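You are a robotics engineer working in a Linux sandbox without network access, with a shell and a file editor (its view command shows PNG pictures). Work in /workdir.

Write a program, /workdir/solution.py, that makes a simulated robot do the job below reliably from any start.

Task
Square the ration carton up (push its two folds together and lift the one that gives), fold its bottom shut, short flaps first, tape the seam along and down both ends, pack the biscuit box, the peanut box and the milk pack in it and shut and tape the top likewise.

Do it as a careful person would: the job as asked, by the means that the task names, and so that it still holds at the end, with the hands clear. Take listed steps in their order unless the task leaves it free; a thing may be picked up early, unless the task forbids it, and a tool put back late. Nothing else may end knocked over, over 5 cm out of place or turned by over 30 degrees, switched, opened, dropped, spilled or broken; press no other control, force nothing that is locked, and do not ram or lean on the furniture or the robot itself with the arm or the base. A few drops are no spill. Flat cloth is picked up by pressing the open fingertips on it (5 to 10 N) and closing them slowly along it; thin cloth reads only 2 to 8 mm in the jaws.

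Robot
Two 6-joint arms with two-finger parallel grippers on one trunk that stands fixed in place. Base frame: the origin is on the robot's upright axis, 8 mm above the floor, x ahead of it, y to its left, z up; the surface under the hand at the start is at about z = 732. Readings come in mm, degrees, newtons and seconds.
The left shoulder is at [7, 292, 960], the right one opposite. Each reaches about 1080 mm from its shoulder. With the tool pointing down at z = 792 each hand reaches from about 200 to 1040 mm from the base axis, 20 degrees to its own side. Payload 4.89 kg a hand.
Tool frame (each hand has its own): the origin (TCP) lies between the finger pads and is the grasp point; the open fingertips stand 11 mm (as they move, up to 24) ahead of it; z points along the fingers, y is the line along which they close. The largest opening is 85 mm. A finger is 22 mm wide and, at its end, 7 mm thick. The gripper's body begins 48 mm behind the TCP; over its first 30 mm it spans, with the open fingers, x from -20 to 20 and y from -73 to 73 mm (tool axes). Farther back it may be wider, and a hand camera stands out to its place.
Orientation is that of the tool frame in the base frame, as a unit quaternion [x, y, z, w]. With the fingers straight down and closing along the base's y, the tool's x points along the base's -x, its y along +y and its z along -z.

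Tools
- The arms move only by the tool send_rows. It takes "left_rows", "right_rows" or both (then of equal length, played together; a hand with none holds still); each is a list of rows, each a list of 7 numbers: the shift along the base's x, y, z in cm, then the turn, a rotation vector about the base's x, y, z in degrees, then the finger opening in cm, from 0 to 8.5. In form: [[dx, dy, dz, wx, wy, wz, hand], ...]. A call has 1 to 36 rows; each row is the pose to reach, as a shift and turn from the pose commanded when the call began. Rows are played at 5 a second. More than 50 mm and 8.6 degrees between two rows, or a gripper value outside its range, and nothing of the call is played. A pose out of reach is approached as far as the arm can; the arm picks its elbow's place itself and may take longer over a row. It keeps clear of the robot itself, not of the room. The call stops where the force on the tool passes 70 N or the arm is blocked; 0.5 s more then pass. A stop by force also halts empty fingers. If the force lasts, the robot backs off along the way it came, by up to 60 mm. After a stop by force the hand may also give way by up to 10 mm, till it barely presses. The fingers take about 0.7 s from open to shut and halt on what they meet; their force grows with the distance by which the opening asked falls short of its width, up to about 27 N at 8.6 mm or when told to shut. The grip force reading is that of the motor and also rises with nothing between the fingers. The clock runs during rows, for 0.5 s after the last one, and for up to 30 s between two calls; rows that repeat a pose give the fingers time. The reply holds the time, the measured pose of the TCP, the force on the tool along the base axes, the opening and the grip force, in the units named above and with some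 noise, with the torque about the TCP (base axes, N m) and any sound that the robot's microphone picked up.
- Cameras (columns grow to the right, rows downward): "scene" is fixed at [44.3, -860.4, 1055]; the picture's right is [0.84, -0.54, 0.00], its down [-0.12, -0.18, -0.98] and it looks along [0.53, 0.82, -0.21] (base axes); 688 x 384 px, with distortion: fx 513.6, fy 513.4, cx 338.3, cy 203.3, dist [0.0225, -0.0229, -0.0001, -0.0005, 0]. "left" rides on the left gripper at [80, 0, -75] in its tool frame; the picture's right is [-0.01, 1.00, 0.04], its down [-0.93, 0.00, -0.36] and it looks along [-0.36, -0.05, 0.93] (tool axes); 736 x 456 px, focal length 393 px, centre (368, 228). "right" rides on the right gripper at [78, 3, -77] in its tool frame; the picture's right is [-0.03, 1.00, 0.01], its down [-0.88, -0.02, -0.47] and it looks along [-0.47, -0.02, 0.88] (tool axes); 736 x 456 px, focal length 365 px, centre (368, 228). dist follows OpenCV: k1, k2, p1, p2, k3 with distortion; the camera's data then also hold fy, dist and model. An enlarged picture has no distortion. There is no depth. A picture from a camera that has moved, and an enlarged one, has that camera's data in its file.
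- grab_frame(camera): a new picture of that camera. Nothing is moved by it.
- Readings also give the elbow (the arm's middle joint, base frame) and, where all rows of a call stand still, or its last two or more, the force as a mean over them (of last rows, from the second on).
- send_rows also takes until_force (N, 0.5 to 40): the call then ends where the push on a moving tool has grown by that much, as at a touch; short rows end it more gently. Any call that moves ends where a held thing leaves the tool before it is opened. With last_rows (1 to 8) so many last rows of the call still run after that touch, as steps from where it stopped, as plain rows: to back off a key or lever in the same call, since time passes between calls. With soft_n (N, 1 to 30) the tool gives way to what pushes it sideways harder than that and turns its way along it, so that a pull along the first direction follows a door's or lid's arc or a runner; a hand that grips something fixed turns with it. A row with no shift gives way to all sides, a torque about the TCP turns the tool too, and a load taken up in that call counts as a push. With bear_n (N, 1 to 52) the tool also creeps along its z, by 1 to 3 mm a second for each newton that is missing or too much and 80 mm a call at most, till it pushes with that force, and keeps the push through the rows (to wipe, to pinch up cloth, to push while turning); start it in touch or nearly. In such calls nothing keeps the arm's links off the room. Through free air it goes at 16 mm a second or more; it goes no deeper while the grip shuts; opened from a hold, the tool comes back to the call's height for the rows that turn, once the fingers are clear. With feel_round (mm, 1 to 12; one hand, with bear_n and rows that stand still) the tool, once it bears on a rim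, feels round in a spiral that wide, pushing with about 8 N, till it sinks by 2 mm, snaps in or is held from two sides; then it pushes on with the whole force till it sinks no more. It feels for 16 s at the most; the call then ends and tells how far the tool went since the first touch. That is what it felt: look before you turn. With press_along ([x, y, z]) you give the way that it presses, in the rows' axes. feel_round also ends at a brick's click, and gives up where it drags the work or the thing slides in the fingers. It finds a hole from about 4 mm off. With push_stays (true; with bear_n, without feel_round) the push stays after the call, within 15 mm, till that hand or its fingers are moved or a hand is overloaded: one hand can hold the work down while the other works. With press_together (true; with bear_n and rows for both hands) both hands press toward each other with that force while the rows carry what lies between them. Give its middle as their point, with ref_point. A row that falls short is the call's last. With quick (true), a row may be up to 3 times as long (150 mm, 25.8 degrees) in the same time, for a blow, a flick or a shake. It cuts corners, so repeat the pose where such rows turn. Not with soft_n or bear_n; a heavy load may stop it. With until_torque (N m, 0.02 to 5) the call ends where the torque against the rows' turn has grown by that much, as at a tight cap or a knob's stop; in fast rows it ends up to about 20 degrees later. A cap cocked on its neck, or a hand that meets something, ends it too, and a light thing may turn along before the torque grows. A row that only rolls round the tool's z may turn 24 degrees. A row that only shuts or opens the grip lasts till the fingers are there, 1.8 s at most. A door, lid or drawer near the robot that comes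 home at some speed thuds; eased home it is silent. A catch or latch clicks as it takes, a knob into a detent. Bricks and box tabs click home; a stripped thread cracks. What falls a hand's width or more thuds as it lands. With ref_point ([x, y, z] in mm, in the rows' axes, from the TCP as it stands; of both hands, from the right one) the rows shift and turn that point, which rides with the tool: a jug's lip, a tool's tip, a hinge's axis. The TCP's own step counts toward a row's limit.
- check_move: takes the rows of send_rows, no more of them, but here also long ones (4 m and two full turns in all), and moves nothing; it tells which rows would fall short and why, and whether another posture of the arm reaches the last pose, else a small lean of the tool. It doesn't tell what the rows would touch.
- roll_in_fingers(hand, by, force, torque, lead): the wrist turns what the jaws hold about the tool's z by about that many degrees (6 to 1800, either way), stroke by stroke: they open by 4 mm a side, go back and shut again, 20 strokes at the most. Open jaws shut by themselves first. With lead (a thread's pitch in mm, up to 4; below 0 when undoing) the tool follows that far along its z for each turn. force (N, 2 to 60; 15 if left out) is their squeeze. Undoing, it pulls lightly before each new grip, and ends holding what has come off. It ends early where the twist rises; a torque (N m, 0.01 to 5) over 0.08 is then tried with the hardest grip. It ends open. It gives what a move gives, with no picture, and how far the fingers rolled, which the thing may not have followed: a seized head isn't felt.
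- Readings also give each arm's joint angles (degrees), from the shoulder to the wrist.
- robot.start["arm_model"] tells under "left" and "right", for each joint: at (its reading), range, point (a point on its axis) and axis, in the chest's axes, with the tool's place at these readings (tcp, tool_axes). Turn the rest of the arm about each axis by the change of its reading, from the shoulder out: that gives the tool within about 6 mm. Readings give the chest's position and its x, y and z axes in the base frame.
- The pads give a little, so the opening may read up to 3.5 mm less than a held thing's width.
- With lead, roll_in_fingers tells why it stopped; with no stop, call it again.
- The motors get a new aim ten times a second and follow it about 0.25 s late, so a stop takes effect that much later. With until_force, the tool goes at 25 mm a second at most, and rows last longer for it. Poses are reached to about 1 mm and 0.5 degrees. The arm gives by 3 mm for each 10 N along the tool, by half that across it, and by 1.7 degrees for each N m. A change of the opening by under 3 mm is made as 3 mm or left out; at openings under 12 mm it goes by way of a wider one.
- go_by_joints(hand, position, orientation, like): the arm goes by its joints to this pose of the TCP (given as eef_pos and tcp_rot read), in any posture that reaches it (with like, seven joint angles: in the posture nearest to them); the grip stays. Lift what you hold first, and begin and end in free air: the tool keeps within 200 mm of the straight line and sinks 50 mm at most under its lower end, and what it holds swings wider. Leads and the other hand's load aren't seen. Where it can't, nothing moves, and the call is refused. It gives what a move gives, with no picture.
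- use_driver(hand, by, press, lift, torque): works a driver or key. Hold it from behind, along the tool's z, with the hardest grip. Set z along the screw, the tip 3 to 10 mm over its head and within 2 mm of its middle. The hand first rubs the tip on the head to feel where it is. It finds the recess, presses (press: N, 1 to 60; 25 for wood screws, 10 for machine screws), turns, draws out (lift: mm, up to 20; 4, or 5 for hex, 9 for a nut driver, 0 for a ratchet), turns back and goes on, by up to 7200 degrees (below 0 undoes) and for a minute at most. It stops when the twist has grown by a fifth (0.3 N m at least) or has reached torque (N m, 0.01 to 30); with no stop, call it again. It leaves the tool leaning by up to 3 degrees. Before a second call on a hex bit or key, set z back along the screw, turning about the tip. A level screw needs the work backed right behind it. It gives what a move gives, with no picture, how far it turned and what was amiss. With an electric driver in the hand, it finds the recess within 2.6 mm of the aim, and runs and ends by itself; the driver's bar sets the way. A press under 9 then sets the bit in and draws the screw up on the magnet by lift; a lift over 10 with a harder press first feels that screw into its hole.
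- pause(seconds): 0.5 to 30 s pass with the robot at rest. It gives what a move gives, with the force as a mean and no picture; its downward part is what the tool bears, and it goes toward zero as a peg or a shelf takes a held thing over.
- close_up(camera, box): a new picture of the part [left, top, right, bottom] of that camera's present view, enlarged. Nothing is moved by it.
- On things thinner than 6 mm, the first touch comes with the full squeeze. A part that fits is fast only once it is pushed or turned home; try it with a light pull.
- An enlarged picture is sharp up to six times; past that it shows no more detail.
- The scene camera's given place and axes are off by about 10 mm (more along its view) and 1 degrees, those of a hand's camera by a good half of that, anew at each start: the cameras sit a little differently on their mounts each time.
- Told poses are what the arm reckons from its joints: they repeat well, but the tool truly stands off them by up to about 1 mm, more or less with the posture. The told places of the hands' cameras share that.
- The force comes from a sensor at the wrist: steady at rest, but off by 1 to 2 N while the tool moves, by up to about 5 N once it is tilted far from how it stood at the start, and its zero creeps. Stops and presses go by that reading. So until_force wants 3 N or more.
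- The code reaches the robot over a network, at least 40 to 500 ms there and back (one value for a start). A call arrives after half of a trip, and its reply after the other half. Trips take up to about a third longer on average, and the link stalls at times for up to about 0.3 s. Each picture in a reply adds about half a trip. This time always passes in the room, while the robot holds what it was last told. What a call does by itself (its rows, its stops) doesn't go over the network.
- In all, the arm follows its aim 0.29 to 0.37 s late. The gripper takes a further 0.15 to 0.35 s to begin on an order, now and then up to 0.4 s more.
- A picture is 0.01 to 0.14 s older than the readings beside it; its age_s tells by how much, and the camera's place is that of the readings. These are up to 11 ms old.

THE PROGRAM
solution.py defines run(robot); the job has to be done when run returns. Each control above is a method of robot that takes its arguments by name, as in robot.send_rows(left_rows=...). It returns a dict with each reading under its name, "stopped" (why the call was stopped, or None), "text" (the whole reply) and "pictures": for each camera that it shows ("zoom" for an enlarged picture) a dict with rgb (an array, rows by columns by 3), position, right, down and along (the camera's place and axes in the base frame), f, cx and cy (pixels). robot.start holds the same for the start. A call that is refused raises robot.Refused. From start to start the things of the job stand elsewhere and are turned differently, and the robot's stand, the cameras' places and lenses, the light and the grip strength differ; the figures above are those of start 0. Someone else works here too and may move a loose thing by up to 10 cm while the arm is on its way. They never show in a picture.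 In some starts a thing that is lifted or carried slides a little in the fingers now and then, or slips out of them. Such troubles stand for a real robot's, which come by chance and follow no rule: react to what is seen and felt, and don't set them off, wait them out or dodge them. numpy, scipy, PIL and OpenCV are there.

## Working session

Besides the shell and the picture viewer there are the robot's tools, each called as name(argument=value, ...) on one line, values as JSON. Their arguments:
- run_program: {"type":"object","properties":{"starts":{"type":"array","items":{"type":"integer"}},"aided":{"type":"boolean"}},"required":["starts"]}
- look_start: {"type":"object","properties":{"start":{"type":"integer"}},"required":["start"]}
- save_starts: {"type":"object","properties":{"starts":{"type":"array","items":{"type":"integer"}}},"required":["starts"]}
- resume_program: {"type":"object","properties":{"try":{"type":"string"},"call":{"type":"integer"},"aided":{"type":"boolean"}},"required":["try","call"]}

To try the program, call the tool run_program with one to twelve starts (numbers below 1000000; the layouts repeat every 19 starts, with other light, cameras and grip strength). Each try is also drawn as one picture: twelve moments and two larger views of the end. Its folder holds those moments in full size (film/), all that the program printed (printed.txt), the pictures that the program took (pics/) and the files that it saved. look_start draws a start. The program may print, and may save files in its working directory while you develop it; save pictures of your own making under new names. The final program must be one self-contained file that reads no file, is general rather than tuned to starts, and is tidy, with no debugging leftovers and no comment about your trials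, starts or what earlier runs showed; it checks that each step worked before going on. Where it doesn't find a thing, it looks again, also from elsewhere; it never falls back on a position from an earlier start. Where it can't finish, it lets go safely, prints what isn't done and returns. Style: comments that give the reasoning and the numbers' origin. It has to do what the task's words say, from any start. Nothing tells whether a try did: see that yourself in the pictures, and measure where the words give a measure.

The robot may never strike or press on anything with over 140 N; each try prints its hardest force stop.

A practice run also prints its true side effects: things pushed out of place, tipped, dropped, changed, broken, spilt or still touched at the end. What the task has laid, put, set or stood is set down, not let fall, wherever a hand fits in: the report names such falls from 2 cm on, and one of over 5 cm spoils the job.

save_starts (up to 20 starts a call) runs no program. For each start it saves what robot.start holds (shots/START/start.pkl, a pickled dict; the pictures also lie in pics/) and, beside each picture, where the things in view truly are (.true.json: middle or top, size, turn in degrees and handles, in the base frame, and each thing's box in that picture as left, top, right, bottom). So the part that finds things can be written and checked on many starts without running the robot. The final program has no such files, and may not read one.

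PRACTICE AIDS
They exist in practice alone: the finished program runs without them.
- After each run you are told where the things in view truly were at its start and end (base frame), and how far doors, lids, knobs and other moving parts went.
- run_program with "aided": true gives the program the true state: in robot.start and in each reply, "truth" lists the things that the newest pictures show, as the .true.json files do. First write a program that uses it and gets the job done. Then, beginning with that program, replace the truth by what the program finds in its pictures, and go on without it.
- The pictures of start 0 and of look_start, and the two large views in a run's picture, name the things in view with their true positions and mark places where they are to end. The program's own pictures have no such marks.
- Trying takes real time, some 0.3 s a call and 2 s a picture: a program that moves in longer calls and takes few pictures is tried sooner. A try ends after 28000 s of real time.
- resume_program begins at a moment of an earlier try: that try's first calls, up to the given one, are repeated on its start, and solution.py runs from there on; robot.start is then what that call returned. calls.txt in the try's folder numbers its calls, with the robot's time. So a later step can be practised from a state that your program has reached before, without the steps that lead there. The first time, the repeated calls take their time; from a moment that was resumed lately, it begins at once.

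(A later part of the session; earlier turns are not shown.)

```bash
cd /workdir && cat src/c_plan.py src/e_hands.py
```

```text
# ---------------------------------------------------------------------------------- the planner

ENOUGH = 35.0               # more room than this is no better
CARTON_FOOT = outline(2 * END, 2 * SIDE, 20, count=12)


def tool_with(opening, load=None, balls=None):
    """A hand's balls, with those of a load whose pose in the tool's frame is given."""
    if load is None:
        return hand_balls(opening)
    return np.vstack([hand_balls(opening), np.c_[apply(load, balls[:, :3]), balls[:, 3]]])


class Step:
    """The ways to do one step, the preferred values of each option first. path(*option) gives a few
    key postures."""

    def __init__(self, path, choices, tools):
        self.options = list(itertools.product(*choices))
        self.cost = np.array([sum(ranks) for ranks in itertools.product(*(range(len(c)) for c in choices))])
        self.paths = np.array([path(*option) for option in self.options])
        self.tools = tools

    def best(self, frame, blocks):
        """The room that the best way leaves with the work at that frame, and that way."""
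        poses = frame @ self.paths
        room = clearance({hand: poses[:, :, k] for k, hand in enumerate(self.tools)}, self.tools, blocks, frame[2, 3])
        room = np.minimum(room.min(1), ENOUGH)
        pick = np.argmax(room - self.cost)
        return room[pick], self.options[pick]


def both(opening):
    return {hand: hand_balls(opening) for hand in HANDS}


def erecting_steps(order):
    """order is 1 where the fold that gives lies at the right hand, else -1."""
    def squaring(aside):
        return shift(y=aside) @ np.array([fold_grip(-9), opened_to(50), opened_to(90), opened_to(135), *off_folds()])[:, ::order]

    def standing_up(lean, tilt):
        return np.concatenate(quarter_turn(END, TUBE_PROFILE, -1, lean, tilt))[[1, 3, 7, 12, 15, 16], ::order]

    return {"square": Step(squaring, [(0, 15, -15, 30, -30)], both(SHUT)),
            "stand": Step(standing_up, [(0, 10, -10, 20, -20), (35, 45)], both(SQUEEZE_OPENING))}


def closing_steps():
    rims = (RIM_INVERTED, RIM_UPRIGHT)

    def short(*option):
        return [shift(z=air) @ np.array(short_flaps_at(rim, angle, *option))
                for rim in rims for angle, air in ((-15, 40), (90, 0), (130, 0))]

    def long(tilt):
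        return [long_flaps_at(RIM_INVERTED, -20, tilt), long_flaps_at(RIM_INVERTED, 90, tilt),
                long_flaps_at(RIM_UPRIGHT, -75, tilt), long_flaps_at(RIM_UPRIGHT, 90, tilt)]

    def over(*option):
        return np.concatenate([np.concatenate(turn_over_parts(k, *option))[[0, 1, 4, 7, 10, 12, 15, 16]] for k in (0, 1)])

    return {"over": Step(over, [(1, -1), (0, 12, -12, 24, -24), (33, 45)], both(SQUEEZE_OPENING)),
            "short": Step(short, [(0, 1), (15, 28, 2, -10), (15, 28, 2, -10)], both(SHUT)),
            "long": Step(long, [(24, 34)], both(SHUT)),
            "spread": Step(lambda tilt: [spread_at(-25, tilt), spread_at(90, tilt)], [(12, 20, 28)], both(SHUT))}


def taping_steps(slant):
    grip = gun_grip(slant)
    tools = {"left": hand_balls(OPEN), "right": tool_with(HANDLE_SIZE[1], inv(grip), GUN_BALLS)}

    def first(along, azimuth, tilt, elevation):
        return [[straddle(rim, along, azimuth, tilt), gun @ grip] for rim in (RIM_INVERTED, RIM_UPRIGHT)
                for gun in tape_start(rim, elevation)[2:] + [gun_at(HANDOVER, top_of(rim) + 12, elevation)]]

    def second(along, tilt):
        return [[steady(rim, along, tilt), gun @ grip] for rim in (RIM_INVERTED, RIM_UPRIGHT)
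                for gun in (gun_at(AT_WALL, rim, LAST_WALL), gun_at(AT_WALL, rim - TAB, LAST_WALL), tape_end(rim)[0])]

    return {"tape end": Step(second, [(-40, -10), (35, 20, 45)], tools),
            "tape start": Step(first, [(80, 55), (0, -20, -35), (28, 18, 36), (86, 81, 91)], tools)}


class Slide:
    """The way to slide a thing with that rim over the table: straight, or round a corner."""
    DETOURS = np.array(list(itertools.product((0, -20, 20, -45, 45), (0, -20, 20, -45, 45), (0.5, 0.15))))

    def __init__(self, start, rim, period):
        self.start, self.rim, self.period = start, rim, period

    def best(self, frame, blocks):
        """As for a step; the way is a list of poses. Gliding past a thing takes 20 mm less room than
        working beside it."""
        first = np.array([*self.start[:2, 3], yaw_of(self.start)])
        change = np.array([*(frame - self.start)[:2, 3], wrap(yaw_of(frame) - first[2], self.period)])
        if abs(change).max() < 1:
            return ENOUGH, []
        vias = first + self.DETOURS[:, 2:] * change + self.DETOURS * (1, 1, 0)
        ways = np.hstack([np.linspace(first, vias, 4, axis=1)[:, 1:], np.linspace(vias, first + change, 6, axis=1)[:, 1:]])
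        x, y, yaw = np.moveaxis(ways[..., None], 2, 0)
        flat = x + 1j * y + np.exp(1j * np.radians(yaw)) * (self.rim @ (1, 1j, 0))
        points = np.stack([flat.real, flat.imag, 0 * flat.real + frame[2, 3] + self.rim[:, 2]], -1)
        room = np.minimum(20 + np.min([block.distance(points).min((1, 2)) for block in blocks], 0), ENOUGH)
        pick = np.argmax(room - norm(self.DETOURS[:, :2], axis=1) / 15)
        return room[pick], [place(x, y, frame[2, 3], yaw) for x, y, yaw in (first, vias[pick], first + change)]


class Bench:
    """What is known of the table: its height, and that it reaches under all that was found on it."""

    def __init__(self, height, points):
        self.height = height
        self.sides = ConvexHull(np.asarray(points)[:, :2]).equations

    def room(self, points):
        """Enough where all the points are on the table, and fast less where they may hang over."""
        return ENOUGH - 3 * max(0, (points[:, :2] @ self.sides[:, :2].T + self.sides[:, 2]).max())


def room_among(blocks, points):
    return min(block.distance(points).min() for block in blocks)


def choose(candidates, steps, blocks):
    """Of (frame, cost, room for the carton) pick the one whose tightest step has the most room for its cost.
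    Returns that room, the frame and the way to do each step."""
    best, worth, names = (-np.inf, None, None), -np.inf, list(steps)
    for frame, cost, room in sorted(candidates, key=lambda c: c[1] - c[2]):
        ways = {}
        for name in list(names):
            if room - cost <= worth:
                break
            spare, ways[name] = steps[name].best(frame, blocks)
            room = min(room, spare)
            if room - cost <= worth and name != "slide":    # this step will likely rule out the next one too
                names.insert(0, names.pop(names.index(name)))
        if room - cost > worth:
            best, worth = (room, frame, ways), room - cost
    return best


def plan_erecting(bench, flat, order, blocks):
    """Where to square the carton and stand it up: where it lies, or after a short drag."""
    middle, rim = flat @ FLAT_MIDDLE, apply(FLAT_MIDDLE, outline(*FLAT_SIZE, count=20))
    candidates = [(flat, 0, ENOUGH)]
    for dx, dy, off in itertools.product(range(-100, 201, 20), range(-120, 121, 20), range(-30, 31, 10)):
        there = place(middle[0, 3] + dx, middle[1, 3] + dy, bench.height, off - 90 * order) @ inv(FLAT_MIDDLE)
        # The flaps may hang over the table's edge; the wall that the carton will rest on may not.
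        room = min(bench.room(apply(there, np.vstack([outline(LENGTH, 2 * SIDE), (LENGTH / 2 + WIDTH, 0, 0)]))),
                   20 + room_among(blocks, apply(there, rim)))
        if room > 10:
            candidates.append((there, 6 + np.hypot(dx, dy) / 50 + abs(wrap(yaw_of(there) - yaw_of(flat))) / 30, room))
    return choose(candidates, {**erecting_steps(order), "slide": Slide(flat, rim, 360)}, blocks)


def gun_lift(gun, slant):
    """The right hand's poses over the lying gun's handle and on it."""
    grip = gun @ gun_grip(slant)
    return [shift(z=OVER[1]) @ grip, grip]


def gun_raising(gun, grip, blocks):
    """The right hand's path that stands the gun on its nose, as steeply as there is room for. Held level
    in the air, the heavy roll would twist the handle between the pads."""
    nose = shift(ROLLER[0] + ROLLER_RADIUS)
    path = np.array([gun @ nose @ shift(z=angle / 8) @ turn(Y, angle) @ inv(nose) @ grip for angle in range(0, 81, 8)])
    room = np.minimum(*clearance({"right": [path, shift(z=40) @ path]}, {"right": hand_balls(HANDLE_SIZE[1])}, blocks, gun[2, 3]))
    count = max(1, np.argmin(np.append(room >= min(room[0], 12), False)))
    return [*path[:count], shift(z=40) @ path[count - 1]]


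def plan_work(bench, carton, gun, blocks):
    """One place and turn of the carton at which it can be shut, taped and turned over, and
    the slant of the grip on the gun. A steep slant gives the pads the longest hold on the handle."""
    rim, candidates = CARTON_FOOT, []
    for x, y, yaw in itertools.product(range(360, 841, 24), range(-360, 61, 24), range(160, 261, 10)):
        there = place(x, y, bench.height, yaw)
        room = bench.room(apply(there, rim))
        if room > 0:            # its flaps swing out as it turns over
            room = min(room, room_among(blocks, apply(there, np.vstack([outline(2 * SPAN, 2 * SIDE, 20, 12), outline(340, 2 * SIDE, 150)]))))
        if room > 0:
            candidates.append((there, norm(there[:3, 3] - carton[:3, 3]) / 80, room))
    steps, best = {**closing_steps(), "slide": Slide(carton, rim, 180)}, (-np.inf, None, None, None)
    for slant in (45, 30, 15, 0):
        reach = 10 + clearance({"right": gun_lift(gun, slant)}, {"right": hand_balls(50)}, [], bench.height).min()
        if reach > best[0] and best[0] < 10:
            room, frame, ways = choose(candidates, {**taping_steps(slant), **steps}, blocks)
            if min(room, reach) > best[0] + 2:
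                best = (min(room, reach), frame, ways, slant)
    return best


def plan_drag(route, blocks):
    """The two hands' grip, in the flat's frame, for sliding it along a route."""
    moves = inv(route[0]) @ np.array(route)
    step = Step(lambda *option: moves[:, None] @ drag_grip(*option), [(0, 25, -25, 180, 155, 205, 50, -50), (25, 35)], both(SHUT))
    return drag_grip(*step.best(route[0], blocks)[1])


def best_hand(path, choices, opening, frame, blocks):
    """Which hand does a step alone, the other one being parked: the room, the hand and the way."""
    results = []
    for hand in HANDS:
        step = Step(lambda *option: np.array(path(*option))[:, None], choices, {hand: hand_balls(opening)})
        room, way = step.best(frame, blocks)
        results.append((room, hand, way))
    return max(results, key=lambda result: result[0] + 5 * (result[1] == "left"))


def plan_pinch(route, rim, blocks):
    """The hand and its grip on a flap for sliding the standing carton along a route. At the top, only
    the short flaps stay upright."""
    moves = inv(route[0]) @ np.array([pose for pose, in refine([[pose] for pose in route[:1] + route], 60, 20)])
    flaps = (90, 270, 0, 180) if rim == RIM_INVERTED else (0, 180)
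    _, hand, way = best_hand(lambda *option: moves @ flap_pinch(rim, *option), [flaps, (90, -90), (0, 25, -25)],
                             40, route[0], blocks)
    return hand, flap_pinch(rim, *way)


def plan_packing(thing, end, carton, blocks):
    """For one of the goods: the room, the hand, its grip in the thing's frame and its pose in the carton."""
    def in_carton(azimuth, pitch, offset, side):
        return goods_slot(end, side - azimuth) @ goods_grip(thing.size, azimuth, pitch, offset)

    def path(*option):
        taking, placing = inv(carton) @ thing.pose @ goods_grip(thing.size, *option[:3]), in_carton(*option)
        return [taking, shift(z=60) @ taking, shift(z=130) @ taking, shift(z=215) @ placing]

    choices = [(0, 180), (14,), (8,)] if thing.size[2] < 60 else [(0, 180, 90, 270), (0, 15, 28), (0,)]
    room, hand, way = best_hand(path, choices + [(90, -90)], np.median(thing.size) + 8, carton, blocks)
    return room, hand, goods_grip(thing.size, *way[:3]), in_carton(*way)


class Picking:
    """The step of taking one of the goods from beside the opened carton."""

    def __init__(self, thing, end):
        self.thing, self.end = thing, end

    def best(self, frame, blocks):
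        # Low neighbours are as near wherever the carton stands, so they do not count here.
        tall = [block for block in blocks if block.size[2] > 60 and block is not self.thing]
        return plan_packing(self.thing, self.end, frame, tall + [Block(frame, (2 * END, 2 * SIDE + 112, 170))])[0], None


def plan_filling(bench, carton, goods, blocks):
    """The route, if any is needed, to where the gripper can get at all the goods beside the opened carton."""
    candidates = [(carton, 0, ENOUGH)]
    for dx, dy in itertools.product(range(-80, 81, 40), range(-160, 161, 40)):
        there = shift(dx, dy) @ carton
        candidates.append((there, 12 + np.hypot(dx, dy) / 20, bench.room(apply(there, CARTON_FOOT))))
    steps = {"slide": Slide(carton, CARTON_FOOT, 360), "spread": closing_steps()["spread"],
             **{end: Picking(thing, end) for thing, end in goods}}
    return choose(candidates, steps, blocks)[2]["slide"]


# ------------------------------------------------------------------------------------ the hands

def sight(target, azimuth, tilt, distance, roll):
    """The tool's pose with its camera at that azimuth, tilt and distance from a target. The target lies
    20 degrees off the tool's axis, in the part of the picture that the fingers leave free."""
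    return (place(*target, azimuth) @ turn(Y, tilt) @ turn(Z, roll - azimuth) @ turn(X, 180) @ shift(z=-distance)
            @ turn(Y, 20) @ shift(-79, 0, 76))


GIVE = 0.25                 # mm a newton: between the arm's stated give along the tool and across it
NOTHING = np.zeros((0, 4))
PARKED = {"left": finger(430, 330, 1090, 180, 0), "right": finger(400, -620, 1090, 180, 0)}


class Hands:
    """Both arms: the poses commanded, moves along paths and round obstacles, and pictures."""

    def __init__(self, robot):
        self.robot, self.reading = robot, robot.start
        self.aim = {hand: self.pose(hand) for hand in HANDS}
        self.opening = {hand: min(OPEN, self.width(hand)) for hand in HANDS}
        self.load = dict.fromkeys(HANDS, NOTHING)       # what a hand holds, as balls in its frame
        self.cameras = {hand: Camera() for hand in HANDS}
        self.heard = []

    def pose(self, hand):
        pose = shift(*self.reading[hand + "_eef_pos"])
        pose[:3, :3] = Rotation.from_quat(self.reading[hand + "_tcp_rot"]).as_matrix()
        return pose

    def force(self, hand):
        return np.array(self.reading[hand + "_ft_force"], float)

    def width(self, hand):
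        return self.reading[hand + "_gripper_width"]

    def tool(self, hand, opening=None):
        return np.vstack([hand_balls(self.width(hand) if opening is None else opening), self.load[hand]])

    def balls(self, hand):
        centres, radii, _ = arm_balls(hand, self.pose(hand)[None], hand_balls(self.width(hand)))
        return np.c_[centres[0], radii]

    def note(self, reply):
        self.reading = {**self.reading, **reply}
        self.heard += reply.get("heard", "").replace(",", " ").split()
        return reply

    def hear(self, sound):
        """How often that sound came since the last time of asking."""
        count, self.heard = self.heard.count(sound), []
        return count

    def wait(self, seconds):
        self.note(self.robot.pause(seconds=seconds))

    def view(self, hand):
        picture = self.note(self.robot.grab_frame(camera=hand))["pictures"][hand]
        return View(self.cameras[hand], picture, np.vstack([self.balls(each) for each in HANDS]))

    def move(self, who, path, speed=220.0, spin=40.0, hold=0, opening=None, carrying=False, **options):
        """Follow a path: poses for one hand, or tuples of poses for a tuple of hands. Speeds are per second
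        and hold counts rows at the end. Tells whether a touch, asked for by until_force, ended it."""
        hands, path = ((who,), [[pose] for pose in path]) if who in HANDS else (who, list(path))
        if opening is not None:
            self.opening.update(dict.fromkeys(hands, float(np.clip(opening, SHUT, OPEN))))
        steps = refine([[self.aim[hand] for hand in hands]] + path, speed / 5, spin / 5)
        steps += steps[-1:] * hold
        for first in range(0, len(steps), 36):
            part, meant = steps[first:first + 36], dict(self.aim)
            rows = {hand + "_rows": [[*(step / 10).tolist(), *twist.tolist(), self.opening[hand] / 10]
                                     for step, twist in (difference(self.aim[hand], poses[k]) for poses in part)]
                    for k, hand in enumerate(hands)}
            try:
                reply = self.note(self.robot.send_rows(**rows, **options))
            except self.robot.Refused as refusal:
                raise Trouble(f"a move was refused ({refusal})") from None
            meant.update(zip(hands, part[-1]))
            # A stop or a pose out of reach leaves the command where the tool is.
            short = "out of reach" in reply["text"] or "would meet" in reply["text"]
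            let_go = bool(reply["stopped"]) and "left the tool" in reply["text"]
            loose = HANDS if let_go else hands if reply["stopped"] or short else ()
            self.aim = {hand: self.pose(hand) if hand in loose else meant[hand] for hand in HANDS}
            for hand in HANDS:      # fingers that reach the opening asked hold nothing
                if len(self.load[hand]) and (let_go and f"({hand} hand)" in reply["text"] or self.width(hand) < self.opening[hand] + 0.3):
                    self.load[hand] = NOTHING
                    raise Trouble("the load slipped from the fingers")
            if let_go and carrying:
                raise Trouble("the carton slipped from the hands")
            if let_go:
                return self.carry_on(hands, meant, steps[first:], speed, spin, options)
            if reply["stopped"] and "until_force" in options:
                return True
            if reply["stopped"]:
                raise Trouble(f"a move was stopped ({reply['stopped']})")
            if short and max(norm(self.aim[hand][:3, 3] - meant[hand][:3, 3]) for hand in hands) > 12:
                raise Trouble("an arm did not reach its pose")
        return False

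    def carry_on(self, hands, meant, steps, speed, spin, options):
        """Open fingers that leave the card count as losing a held thing, which halts both arms."""
        for hand in set(HANDS) - set(hands):
            self.move(hand, [meant[hand]], speed=40)
        reached = np.argmin([norm(poses[0][:3, 3] - self.aim[hands[0]][:3, 3]) for poses in steps[:36]])
        return self.move(hands, steps[reached:], speed, spin, **options)

    def touch(self, hand, beyond, force=4.0):
        """Go toward a pose till the hand meets something, and tell whether it did."""
        return self.move(hand, [beyond], speed=15, spin=10, hold=1, until_force=force)

    def press(self, hand, path, force, direction, speed=40):
        """Follow a path while bearing on a surface. The command creeps along as far as the hand went and
        the arm gave."""
        self.move(hand, path, speed, hold=5, bear_n=force, press_along=direction.tolist())
        creep = (self.pose(hand) - self.aim[hand])[:3, 3] @ direction + GIVE * force
        self.aim[hand] = shift(*creep * direction) @ self.aim[hand]

    def grip(self, who, opening):
        hands = (who,) if who in HANDS else who
        if any(abs(self.opening[hand] - opening) > 0.1 for hand in hands):
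            self.move(hands, [[self.aim[hand] for hand in hands]], hold=2, opening=opening)

    def routes(self, start, goal):
        """Ways from one posture to another, the plainest first: straight, over the top, one hand after
        the other, and by way of the parking poses or of poses scattered round the straight way."""
        def raised(poses, height):
            return [shift(z=height * (norm(a - b) > 1)) @ pose for pose, a, b in zip(poses, start, goal)]

        yield [start, goal]
        parked, scatter = [PARKED[hand] for hand in HANDS], np.random.default_rng(0)
        for height in (50, 120, 220):
            yield [start, raised(start, height), raised(goal, height), goal]
        for height in (0, 60, 160):
            up, over = raised(start, height), raised(goal, height)
            for via in ([up[0], over[1]], [over[0], up[1]]):
                yield [start, up, via, over, goal]
        for attempt in range(240):
            up, over = raised(start, scatter.uniform(0, 160)), raised(goal, scatter.uniform(0, 160))
            via = []
            for a, b, rest in zip(up, over, parked):
                pose = blend(blend(a, b, scatter.uniform()), rest, min(1, scatter.uniform(0, 1.5)))
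                pose = shift(*scatter.normal(0, attempt / 2, 3)) @ pose @ turn(scatter.normal(0, attempt / 8, 3))
                via.append(pose if norm(a - b) > 1 else a)
            yield [start, up, via, over, goal]

    def travel(self, goals, blocks, table, opening=None, spin=42.0):
        """Go through free air to the poses given by hand; the other hand stays as it is."""
        hands = tuple(hand for hand in HANDS if hand in goals)
        start = [self.aim[hand] for hand in HANDS]
        goal = [goals.get(hand, self.aim[hand]) for hand in HANDS]
        tools = {hand: self.tool(hand, max(self.width(hand), (opening or 0) * (hand in goals))) for hand in HANDS}

        def room(postures):
            return gaps(dict(zip(HANDS, np.swapaxes(postures, 0, 1))), tools, blocks, table, hands)

        # Ask for 20 mm in every gap all the way, but near the ends for no more than they have themselves.
        # Of the ways that at least touch nothing, take the first that gives this, or else the best.
        first, last, best = room([start]), room([goal]), (-np.inf, None)
        for route in self.routes(start, goal):
            found = room(refine(route, 20, 6))
            count = np.arange(found.shape[1])
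            wanted = np.minimum(np.minimum(first + 2 * count, last + 2 * count[::-1]), 20)
            spare = (found - wanted).min()
            if spare > best[0] + 1 and (found > np.minimum(np.minimum(first, last) - 8, 0)).all():
                best = (spare, route)
            if best[0] > -4:
                break
        if best[1] is None:
            raise Trouble("there is no free way for the arms")
        self.move(hands, [[pose for hand, pose in zip(HANDS, poses) if hand in goals] for poses in best[1][1:]],
                  spin=spin, hold=1, opening=opening)
        # In free air the reading is the better guide, so the next move takes out what error is left.
        self.aim.update({hand: self.pose(hand) for hand in hands})

    def viewpoint(self, hand, target, wish, other, blocks, table):
        """The pose nearest to the wish (azimuth, tilt, distance, roll) that the arm can take, with the
        other hand at its pose and nothing in the line of sight."""
        changes = np.array(list(itertools.product((0, -25, 25, -60, 60), (0, -12, 12, -25, 25), (0, -60, 70, 150),
                                                  (0, -30, 30, -65, 65, -110, 110))))
        poses = np.array([sight(target, *values) for values in wish + changes])
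        both_poses = {each: (poses if each == hand else np.broadcast_to(other, poses.shape))[:, None] for each in HANDS}
        room = clearance(both_poses, {each: self.tool(each, OPEN) for each in HANDS}, blocks, table, (hand,))[:, 0]
        rays = np.linspace(apply(poses, [(79, 0, -76)])[:, 0], target, 16, axis=1)
        for block in blocks:
            if block.distance(np.asarray(target)) > 0:
                room = np.minimum(room, np.maximum(15 + block.distance(rays[:, :-1]).min(1), 8))
        return poses[np.argmax(np.minimum(room, 30) - abs(changes) @ (0.08, 0.15, 0.03, 0.04))]
```

```bash
cd /workdir && cat src/d_vision.py
```

```text
# --------------------------------------------------------------------------------------- vision
# Things are first spotted by their colours on maps of the table that all views are projected onto.
# A model's outline is then fitted to the edges in those views. The scene camera is not used: the
# hands' cameras can be calibrated by moving them, and they can go where the view is clear.

def ramp(value, low, high):
    return np.clip((value - low) / (high - low), 0, 1)


def sample(image, pixels, outside=0):
    pixels = np.clip(pixels, -9, 9999).astype(np.float32)
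    return cv2.remap(image, pixels[..., 0], pixels[..., 1], cv2.INTER_LINEAR, borderValue=outside)


class Camera:
    """What has been learnt of one hand's camera: its colour cast and how far off it sits on its mount."""
    SPREAD = np.array([5, 5, 5, 0.6, 0.6, 0.6])         # the stated errors of its place and axes

    def __init__(self):
        self.casts, self.error = [], np.zeros(6)


DIRECTIONS = np.array([d / norm(d) for d in itertools.product((-1.0, 0.0, 1.0), repeat=3) if any(d)])


class View:
    """One picture, how much each pixel looks like each colour, and which pixels the robot hides."""

    def __init__(self, camera, picture, robot_balls):
        self.camera, self.focal = camera, picture["f"]
        self.centre = np.array([picture["cx"], picture["cy"]]) - 0.5
        self.told = np.eye(4)
        self.told[:3] = np.array([picture[key] for key in ("right", "down", "along", "position")]).T
        self.rgb = cv2.GaussianBlur(np.asarray(picture["rgb"], np.float32), (0, 0), 0.7)
        self.free = np.ones(self.rgb.shape[:2], np.float32)
        for ball in robot_balls:
            self.blank(self.free, ball[:3] + (ball[3] + 5) * DIRECTIONS)

        # Ratios of the channels do not depend on shading. The first views are wide ones, mostly of grey
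        # steel and floor, so their median ratio is the cast. Glare and deep shadow have no colour.
        ratios = -np.diff(np.log(self.rgb + 4), axis=2)
        lit = (self.rgb.max(2) > 14) & (self.rgb.min(2) < 235)
        if len(camera.casts) < 4:
            camera.casts.append(np.median(ratios[lit & (self.free > 0) & (abs(ratios).max(2) < 0.45)], axis=0))
        red, yellow = np.moveaxis((ratios - np.median(camera.casts, axis=0)) * lit[..., None], 2, 0)
        # In these terms card is about (0.2, 0.3), its print (-0.1, 0.3), red things (0.7, 0.1), the
        # biscuit box (0.2, 1.2), tape (0.4, 0.8) and the milk pack's band (-0.3, -0.5).
        self.warmth = red + yellow
        self.colour = {"warm": ramp(self.warmth, 0.08, 0.3), "green": ramp(yellow - red, 0.2, 0.35) * ramp(red, 0.08, 0),
                       "red": ramp(red, 0.25, 0.45) * ramp(red - yellow, -0.05, 0.15),
                       "yellow": ramp(yellow - 1.5 * red, 0.3, 0.6), "blue": ramp(self.warmth, -0.3, -0.6),
                       "tape": ramp(self.warmth, 0.65, 0.9)}
        for name in ("red", "yellow", "green"):             # fill in the lettering
            self.colour[name] = cv2.morphologyEx(self.colour[name], cv2.MORPH_CLOSE, np.ones((9, 9)))
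        self.colour["blue"] = cv2.dilate(self.colour["blue"], np.ones((15, 15)))    # from above it is a thin line
        self.colour["card"] = np.maximum(self.colour["warm"], self.colour["green"]) * (
            1 - np.maximum(self.colour["red"], self.colour["yellow"]))

    def pose(self):
        return self.told @ shift(*self.camera.error[:3]) @ turn(self.camera.error[3:])

    def project(self, points):
        pose = self.pose()
        seen = (points - pose[:3, 3]) @ pose[:3, :3]
        return self.centre + self.focal * seen[..., :2] / np.maximum(seen[..., 2:], 1)

    def depth(self, points):
        return (points - self.told[:3, 3]) @ self.told[:3, 2]

    def blank(self, mask, points):
        points = points[self.depth(points) > 30]
        if len(points) > 2:
            cv2.fillConvexPoly(mask, cv2.convexHull(self.project(points).astype(np.int32)), 0)


def looks_like(views, colour, points, taken=()):
    """From 0 to 1 for each of a grid of points, and the less the fewer views show it. Pixels of the
    taken blocks belong to something else."""
    total = weight = 0
    for view in views:
        pixels, free = view.project(points), view.free.copy()
        for block in taken:
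            view.blank(free, block.corners())
        free = sample(free, pixels)
        total, weight = total + free * sample(view.colour[colour], pixels), weight + free
    return total / (0.8 * weight + 0.2 * len(views))


def spot(views, patches, table, near, reach, yaws, taken=()):
    """The best place for a template within reach of a point, and its score up to 1. A patch is
    (colour, x, y, z, length, width, weight), with a negative weight where the colour must not be."""
    cell = 6.0
    half = int(max(np.hypot(abs(x) + a / 2, abs(y) + b / 2) for _, x, y, _, a, b, _ in patches) / cell) + 1
    ticks = cell * np.arange(-int(reach / cell) - half, int(reach / cell) + half + 1)
    xs, ys = np.meshgrid(near[0] + ticks, near[1] + ticks)
    maps = {(colour, z): looks_like(views, colour, np.dstack([xs, ys, np.full_like(xs, table + z)]), taken)
            for colour, z in {(patch[0], patch[3]) for patch in patches}}
    dx, dy = np.meshgrid(*2 * [cell * np.arange(-half, half + 1)])
    off_table = (xs < 210) | (np.hypot(xs, ys) > 1350)      # on the robot's own bench, or far out of reach
    best = (-np.inf, None)
    for yaw in yaws:
        u, v = dx * cosd(yaw) + dy * sind(yaw), dy * cosd(yaw) - dx * sind(yaw)
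        kernels = dict.fromkeys(maps, 0)
        for colour, x, y, z, length, width, weight in patches:
            inside = (abs(u - x) <= length / 2) & (abs(v - y) <= width / 2)
            kernels[colour, z] = kernels[colour, z] + weight * inside / inside.sum()
        score = sum(cv2.filter2D(maps[key], -1, kernels[key]) for key in maps)[half:-half, half:-half]
        score[off_table[half:-half, half:-half]] = -1
        row, column = np.add(np.unravel_index(score.argmax(), score.shape), half)
        if score.max() > best[0]:
            best = (score.max(), place(xs[row, column], ys[row, column], table, yaw))
    return best[1], best[0] / sum(max(patch[6], 0) for patch in patches)


def slab(colour, length, width, z, x=0.0, gap=14):
    """Patches for a level rectangle of one colour with none of it around."""
    around = [(colour, x + s * (length / 2 + gap), 0, z, 14, width, -0.2) for s in (1, -1)]
    around += [(colour, x, s * (width / 2 + gap), z, length, 14, -0.2) for s in (1, -1)]
    return [(colour, x, 0, z, length, width, 1)] + around


def cuboid(size, pose=np.eye(4)):
    return Block(pose, size).corners()


def drum(radius, bottom, top, centre=ROLL):
    return np.array([(centre[0] + radius * cosd(a), centre[1] + radius * sind(a), z)
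                     for a in range(0, 360, 15) for z in (bottom, top)])


class Shape:
    """How a thing looks: patches to spot it by, and convex solids, each (colour, corners), to fit.
    The solids may depend on sizes, which the fit may change by about their spread."""

    def __init__(self, patches, solids, period, sizes=(), spread=()):
        self.patches, self.solids, self.period, self.sizes, self.spread = patches, solids, period, sizes, spread


def carton_shape(rim, short, long):
    """The standing carton, about square, its upper flaps at about those angles inward from upright."""
    def solids(corner, *angles):
        parts = [np.vstack([cuboid((LENGTH, 2 * SIDE, rim)), cuboid((2 * END, WIDTH, rim - SHORT_DROP))])]
        for azimuth, angle in zip((0, 180, 90, 270), angles):
            out, half, crease = (SIDE, LENGTH / 2, rim) if azimuth % 180 else (END, WIDTH / 2 - 3, rim - SHORT_DROP)
            parts.append(cuboid((BOARD, 2 * half, FLAP), turn(Z, azimuth) @ shift(out - BOARD / 2, 0, crease) @ turn(Y, -angle)))
        return [("card", corners + corners[:, 1:2] * cosd(corner) * X) for corners in parts]

    return Shape(slab("card", 2 * END, 2 * SIDE, 15) + slab("card", 2 * END, 2 * SIDE, rim), solids, 180,
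                 (90, short, short, long, long), (2, 3, 3, 8, 8))


def on_end_shape(way):
    """The taped carton after the first of the two quarter turns in that way."""
    pose = shift(z=END) @ turn(Y, -90 * way) @ shift(z=-HEIGHT / 2)
    solids = [(colour, apply(pose, corners)) for colour, corners in carton_shape(RIM_UPRIGHT, 0, 0).solids(90, 0, 0, 0, 0)]
    length, middle = HEIGHT / 2 + SPAN, -way * FLAP / 2
    return Shape(slab("card", length, 2 * SIDE, 15, middle) + slab("card", length, 2 * SIDE, 2 * END, middle), lambda: solids, 360)


def tube_solids(angle):
    """The two long boards, and what lies between the short ones."""
    top = shift(WIDTH * cosd(angle), 0, WIDTH * sind(angle))
    low = cuboid((2 * END, 2 * (SPAN - SHORT_DROP), 0), shift(z=BOARD))[::2]
    return [("card", np.vstack([low, apply(top, low)]))] + [
        ("card", cuboid((LENGTH, 2 * SPAN, BOARD), pose)) for pose in (shift(), top @ shift(z=BOARD))]


def box_shape(patches, colour, *size):
    """Glare can bleach a box, but the rim of its top always shows. Sizes vary by some percent."""
    return Shape(patches, lambda *size: [(colour, cuboid(size)), (None, cuboid(size)[1::2])], 180, size, 0.06 * np.array(size))


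# The print lies on the long wall next to the fold that gives, which tells the flat's ends apart. The flat
# gapes by 2 degrees, and the boards stop just short of the creases.
FLAT_SECTION = ((-103, 2.5), (-103, 7.5), (244, 6.5), (244, 11.5))
FLAT = Shape(slab("card", *FLAT_SIZE[:2], 8, WIDTH / 2) + [("green", WIDTH, 5, 8, 160, 40, 0.3), ("green", -30, 5, 8, 110, 40, -0.2)],
             lambda: [("card", np.array([(x, y, z) for x, z in FLAT_SECTION for y in (-SPAN, SPAN)]))], 360)
TUBE = Shape(slab("card", 2 * END, 2 * SPAN, 10) + slab("card", 2 * END, 2 * SPAN, 2 * SIDE - 5), tube_solids, 360, (89,), (10,))
GUN = Shape([("red", *ROLL, 53, 50, 50, 1), ("warm", *ROLL, 53, 84, 84, 0.5), ("red", *HANDLE[:2, 3], 34, 110, 18, 1)]
            + [("red", ROLL[0] + 48 * cosd(a), ROLL[1] + 48 * sind(a), 53, 12, 12, -0.1) for a in range(-120, 121, 60)]
            + [("red", -95, HANDLE[1, 3] + side, 34, 90, 10, -0.3) for side in (-28, 28)],
            lambda: [("warm", drum(ROLL_RADIUS, 4, ROLL_TOP)), ("red", drum(HUB_RADIUS, ROLL_TOP, ROLL_TOP)),
                     ("red", cuboid(HANDLE_SIZE, HANDLE))], 360)
# The leaflet bears two rows of four brown drawings on white.
LEAFLET = Shape([("warm", up * sind(LEAFLET_LEAN), y, up * cosd(LEAFLET_LEAN), 24, 60, weight)
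                 for y in (-158, -55, 48, 151) for up, weight in ((14, -0.6), (68, 1), (138, -1), (210, 1), (280, -0.4))], None, 360)
# The milk pack is as pale as the table but for its blue band, so it is fitted to edges of any colour.
GOODS = {"biscuit box": box_shape(slab("yellow", 115, 46, 34), "warm", 115, 46, 40),
         "peanut box": box_shape(slab("red", 85, 50, 28), "warm", 85, 50, 34),
         "milk pack": box_shape([("blue", 0, 0, z, 34, 34, 1) for z in (8, 26)] + [("blue", 0, 0, 26, 130, 130, -2)],
                                None, 40, 33, 95)}


def outline_marks(view, solids, reach):
    """Cut the solids' outlines into short pieces and find the edge within reach, in mm, of each.
    Returns the pieces' middles as weights on all corners, their normals, the edges' pixels and
    strengths."""
    pixels = [view.project(corners) for _, corners in solids]
    hulls = [cv2.convexHull(p.astype(np.float32), returnPoints=False).ravel() for p in pixels]
    firsts, lowest = np.cumsum([0] + [len(p) for p in pixels]), min(corners[:, 2].min() for _, corners in solids)
    marks = []
    for k, (colour, corners) in enumerate(solids):
        depth = view.depth(corners)
        if depth.min() < 40:
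            continue
        pieces = []
        for a, b in zip(hulls[k], np.roll(hulls[k], -1)):
            # The table mirrors a wall, so the wall's foot may show no edge.
            at_foot = np.ptp(corners[:, 2]) > 25 and corners[[a, b], 2].max() < lowest + 1
            count = 0 if at_foot else min(40, int(norm(pixels[k][b] - pixels[k][a]) / 16 + 0.7))
            for part in (np.arange(count) + 0.5) / max(count, 1):
                weights = np.zeros(firsts[-1])
                weights[firsts[k] + np.array([a, b])] = 1 - part, part
                pieces.append((weights, (pixels[k][b] - pixels[k][a]) / count))
        if not pieces:
            continue
        weights, runs = map(np.array, zip(*pieces))
        middles = weights @ np.concatenate(pixels)
        normals = runs[:, ::-1] * (1, -1) / norm(runs, axis=1, keepdims=True)
        span = max(3, round(reach * view.focal / depth.mean()))
        across = np.arange(-span - 2, span + 2.1, 0.5)
        lines = middles[:, None] + across[:, None] * normals[:, None]

        def profile(image):
            return np.mean([sample(image, lines + along * runs[:, None]) for along in np.linspace(-0.4, 0.4, 7)], axis=0)

        # The steepest change of the picture gives the place; the thing's colour has to end there.
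        shade = np.sqrt(profile(view.rgb))
        strength = norm(shade[:, 5:-3] - shade[:, 3:-5], axis=2)
        if colour:
            match = profile(view.colour[colour])
            strength = strength * np.maximum(match[:, :-8] - match[:, 8:], 0) ** 2
        offsets = across[4:-4]
        peak = (strength / (1 + (offsets / span) ** 2)).argmax(1)
        around = strength ** 2 * (abs(offsets - offsets[peak, None]) <= 1) + 1e-12
        found = middles + normals * ((around * offsets).sum(1) / around.sum(1))[:, None]
        shown = sample(view.free, middles[:, None] + np.array([[-5], [5]]) * normals[:, None]).min(1) > 0.99
        for other, (its_colour, _) in enumerate(solids):    # no edge shows against a part of the same colour
            if colour and its_colour == colour and other != k:
                hull = pixels[other][hulls[other]].astype(np.float32)
                shown &= [cv2.pointPolygonTest(hull, tuple(point), True) < -1 for point in middles + 3 * normals]
        strength = strength[np.arange(len(peak)), peak] * (sample(view.free, found[:, None] + 3 * normals[:, None])[:, 0] > 0.99)
        marks.append([values[shown] for values in (weights, normals, found, strength)])
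    return [np.concatenate(values) for values in zip(*marks)]


def fit(views, model, guess, spread, reaches=(16, 8, 4), cameras=()):
    """Fit model(values), a list of solids in the base frame, and the mounts of the cameras named.
    Returns the values and the share of the outline in view that lies on an edge."""
    values, count = np.array(guess, float), len(guess)

    def errors(unknowns):
        for k, camera in enumerate(cameras):
            camera.error = unknowns[count + 6 * k:count + 6 * k + 6]
        corners = np.concatenate([corners for _, corners in model(unknowns[:count])])
        return np.concatenate([((view.project(corners).T @ weights.T - found.T) * normals.T).sum(0) * (strength > 0.08)
                               for view, (weights, normals, found, strength) in marks])

    def cost(unknowns):
        # Far-off edges count less and less; the guesses hold whatever the edges leave open.
        off = errors(unknowns)
        return np.concatenate([np.sign(off) * soft * np.sqrt(np.log1p((off / soft) ** 2)), (unknowns[:count] - guess) / spread]
                              + [2 * camera.error / Camera.SPREAD for camera in cameras])

    for reach in reaches:
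        marks = [(view, outline_marks(view, model(values), reach)) for view in views]
        marks, soft = [(view, found) for view, found in marks if found and len(found[0])], reach / 5
        if not marks:
            return values, 0.0
        unknowns = least_squares(cost, np.concatenate([values] + [c.error for c in cameras]), max_nfev=12, xtol=1e-5).x
        values, off = unknowns[:count], errors(unknowns)
    on_edge = (abs(off) < 1.6) & np.concatenate([found[3] > 0.08 for _, found in marks])
    return values, on_edge.sum() / (len(on_edge) + 2)


def settle(views, shape, pose, sizes=None, rise=0.01, **options):
    """Fit a thing that stands on the table, whose height is known to rise. Returns pose, sizes and support."""
    def model(values):
        return [(colour, apply(pose @ place(*values[:4]), corners)) for colour, corners in shape.solids(*values[4:])]

    guess = (0, 0, 0, 0, *(shape.sizes if sizes is None else sizes))
    values, support = fit(views, model, guess, (20, 20, rise, 10, *shape.spread), **options)
    return pose @ place(*values[:4]), values[4:], support


def rim_guesses(views, pose, size):
    """A few poses and sizes near a first guess at which the picture changes most across a box's upper rim."""
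    grid = np.array(list(itertools.product(range(-30, 31, 4), range(-30, 31, 4), (0.95, 1.05), range(0, 180, 10), (0.95, 1.05))))
    inner, outer = (outline(size[0] + gap, size[1] + gap, count=5).reshape(4, 5, 3)[:, 1:].reshape(-1, 3) for gap in (-7, 7))
    x, y = np.vstack([inner, outer]).T[:2]
    x, cos, sin = x * grid[:, 4:], cosd(grid[:, 3:4]), sind(grid[:, 3:4])
    points = apply(pose, np.dstack([grid[:, :1] + x * cos - y * sin, grid[:, 1:2] + x * sin + y * cos, grid[:, 2:3] * size[2] + 0 * x]))
    score = 0
    for view in views:
        pixels = view.project(points)
        shade = np.sqrt(sample(view.rgb, pixels)).reshape(-1, 2, 4, 4, 3)
        free = sample(view.free, pixels).reshape(-1, 2, 4, 4).min((1, 3))
        step = norm(shade[:, 0].mean(2) - shade[:, 1].mean(2), axis=2)
        # The top's border is of one plain colour all round.
        uneven = norm(shade[:, 0] - shade[:, 0].mean((1, 2), keepdims=True), axis=3).mean(2)
        score = score + (free * np.log((step + 1) / (uneven + 1))).sum(1)
    guesses = []
    for _ in range(5):
        best = grid[score.argmax()]
        guesses.append((pose @ place(best[0], best[1], 0, best[3]), np.multiply(size, (best[4], 1, best[2]))))
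        score[(abs(grid[:, :2] - best[:2]).max(1) < 7) & (abs(wrap(grid[:, 3] - best[3], 180)) < 25)] = -np.inf
    return guesses


def find(views, shape, table, near, reach, taken=(), yaws=None):
    """Spot a thing and fit it. Returns pose, sizes and support, which is 0 where its colour is missing."""
    pose, score = spot(views, shape.patches, table, near, reach, range(0, shape.period, 6) if yaws is None else yaws, taken)
    if score < 0.08:
        return pose, shape.sizes, 0.0
    if shape not in GOODS.values():
        return settle(views, shape, pose)
    return max((settle(views, shape, *guess, reaches=(7, 4)) for guess in rim_guesses(views, pose, shape.sizes)),
               key=lambda result: result[2] - abs(result[1] / shape.sizes - 1).max())


def strip_shows(views, carton, points, normal):
    """Whether a face of the carton is warmer in colour at those points than on both sides of the tape's
    width. None if no view shows that face. Glare can hide tape, so the best view counts."""
    grid = apply(carton, np.array(points)[:, None] + np.array([-48, -40, 40, 48, -15, -8, 8, 15])[:, None] * Y)
    contrast = np.full(len(points), -np.inf)
    for view in views:
        rays, pixels = view.pose()[:3, 3] - grid.mean(1), view.project(grid)
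        clear = (rays @ carton[:3, :3] @ normal > 0.25 * norm(rays, axis=1)) & (sample(view.free, pixels).min(1) > 0.99)
        warmth = sample(view.warmth, pixels)
        clear &= warmth[:, :4].mean(1) > 0.25
        contrast[clear] = np.maximum(contrast, warmth[:, 4:].mean(1) - warmth[:, :4].mean(1))[clear]
    shown = contrast[np.isfinite(contrast)]
    return np.mean(abs(shown) > 0.15) > 0.75 if len(shown) > len(points) / 2 else None


def fit_held_gun(views, tool, grip):
    """The grip as it is now, and its support. The gun can pivot between the pads and slide along them."""
    solids = GUN.solids()[::2] + [("tape", drum(ROLLER_RADIUS, ROLLER[2] - TAPE_WIDTH / 2, ROLLER[2] + TAPE_WIDTH / 2, ROLLER))]

    def gun(values):
        return shift(*values[:3]) @ shift(z=12) @ turn(values[3:]) @ shift(z=-12) @ inv(grip)

    def model(values):
        return [(colour, apply(tool @ gun(values), corners)) for colour, corners in solids]

    values, support = max((fit(views, model, (0, 0, 0, 0, pivot, 0), (2, 0.7, 2, 0.3, 5, 0.3), (12, 6, 4))
                           for pivot in (0, 5, 10, 16)), key=lambda result: result[1])
    return inv(gun(values)), support
```

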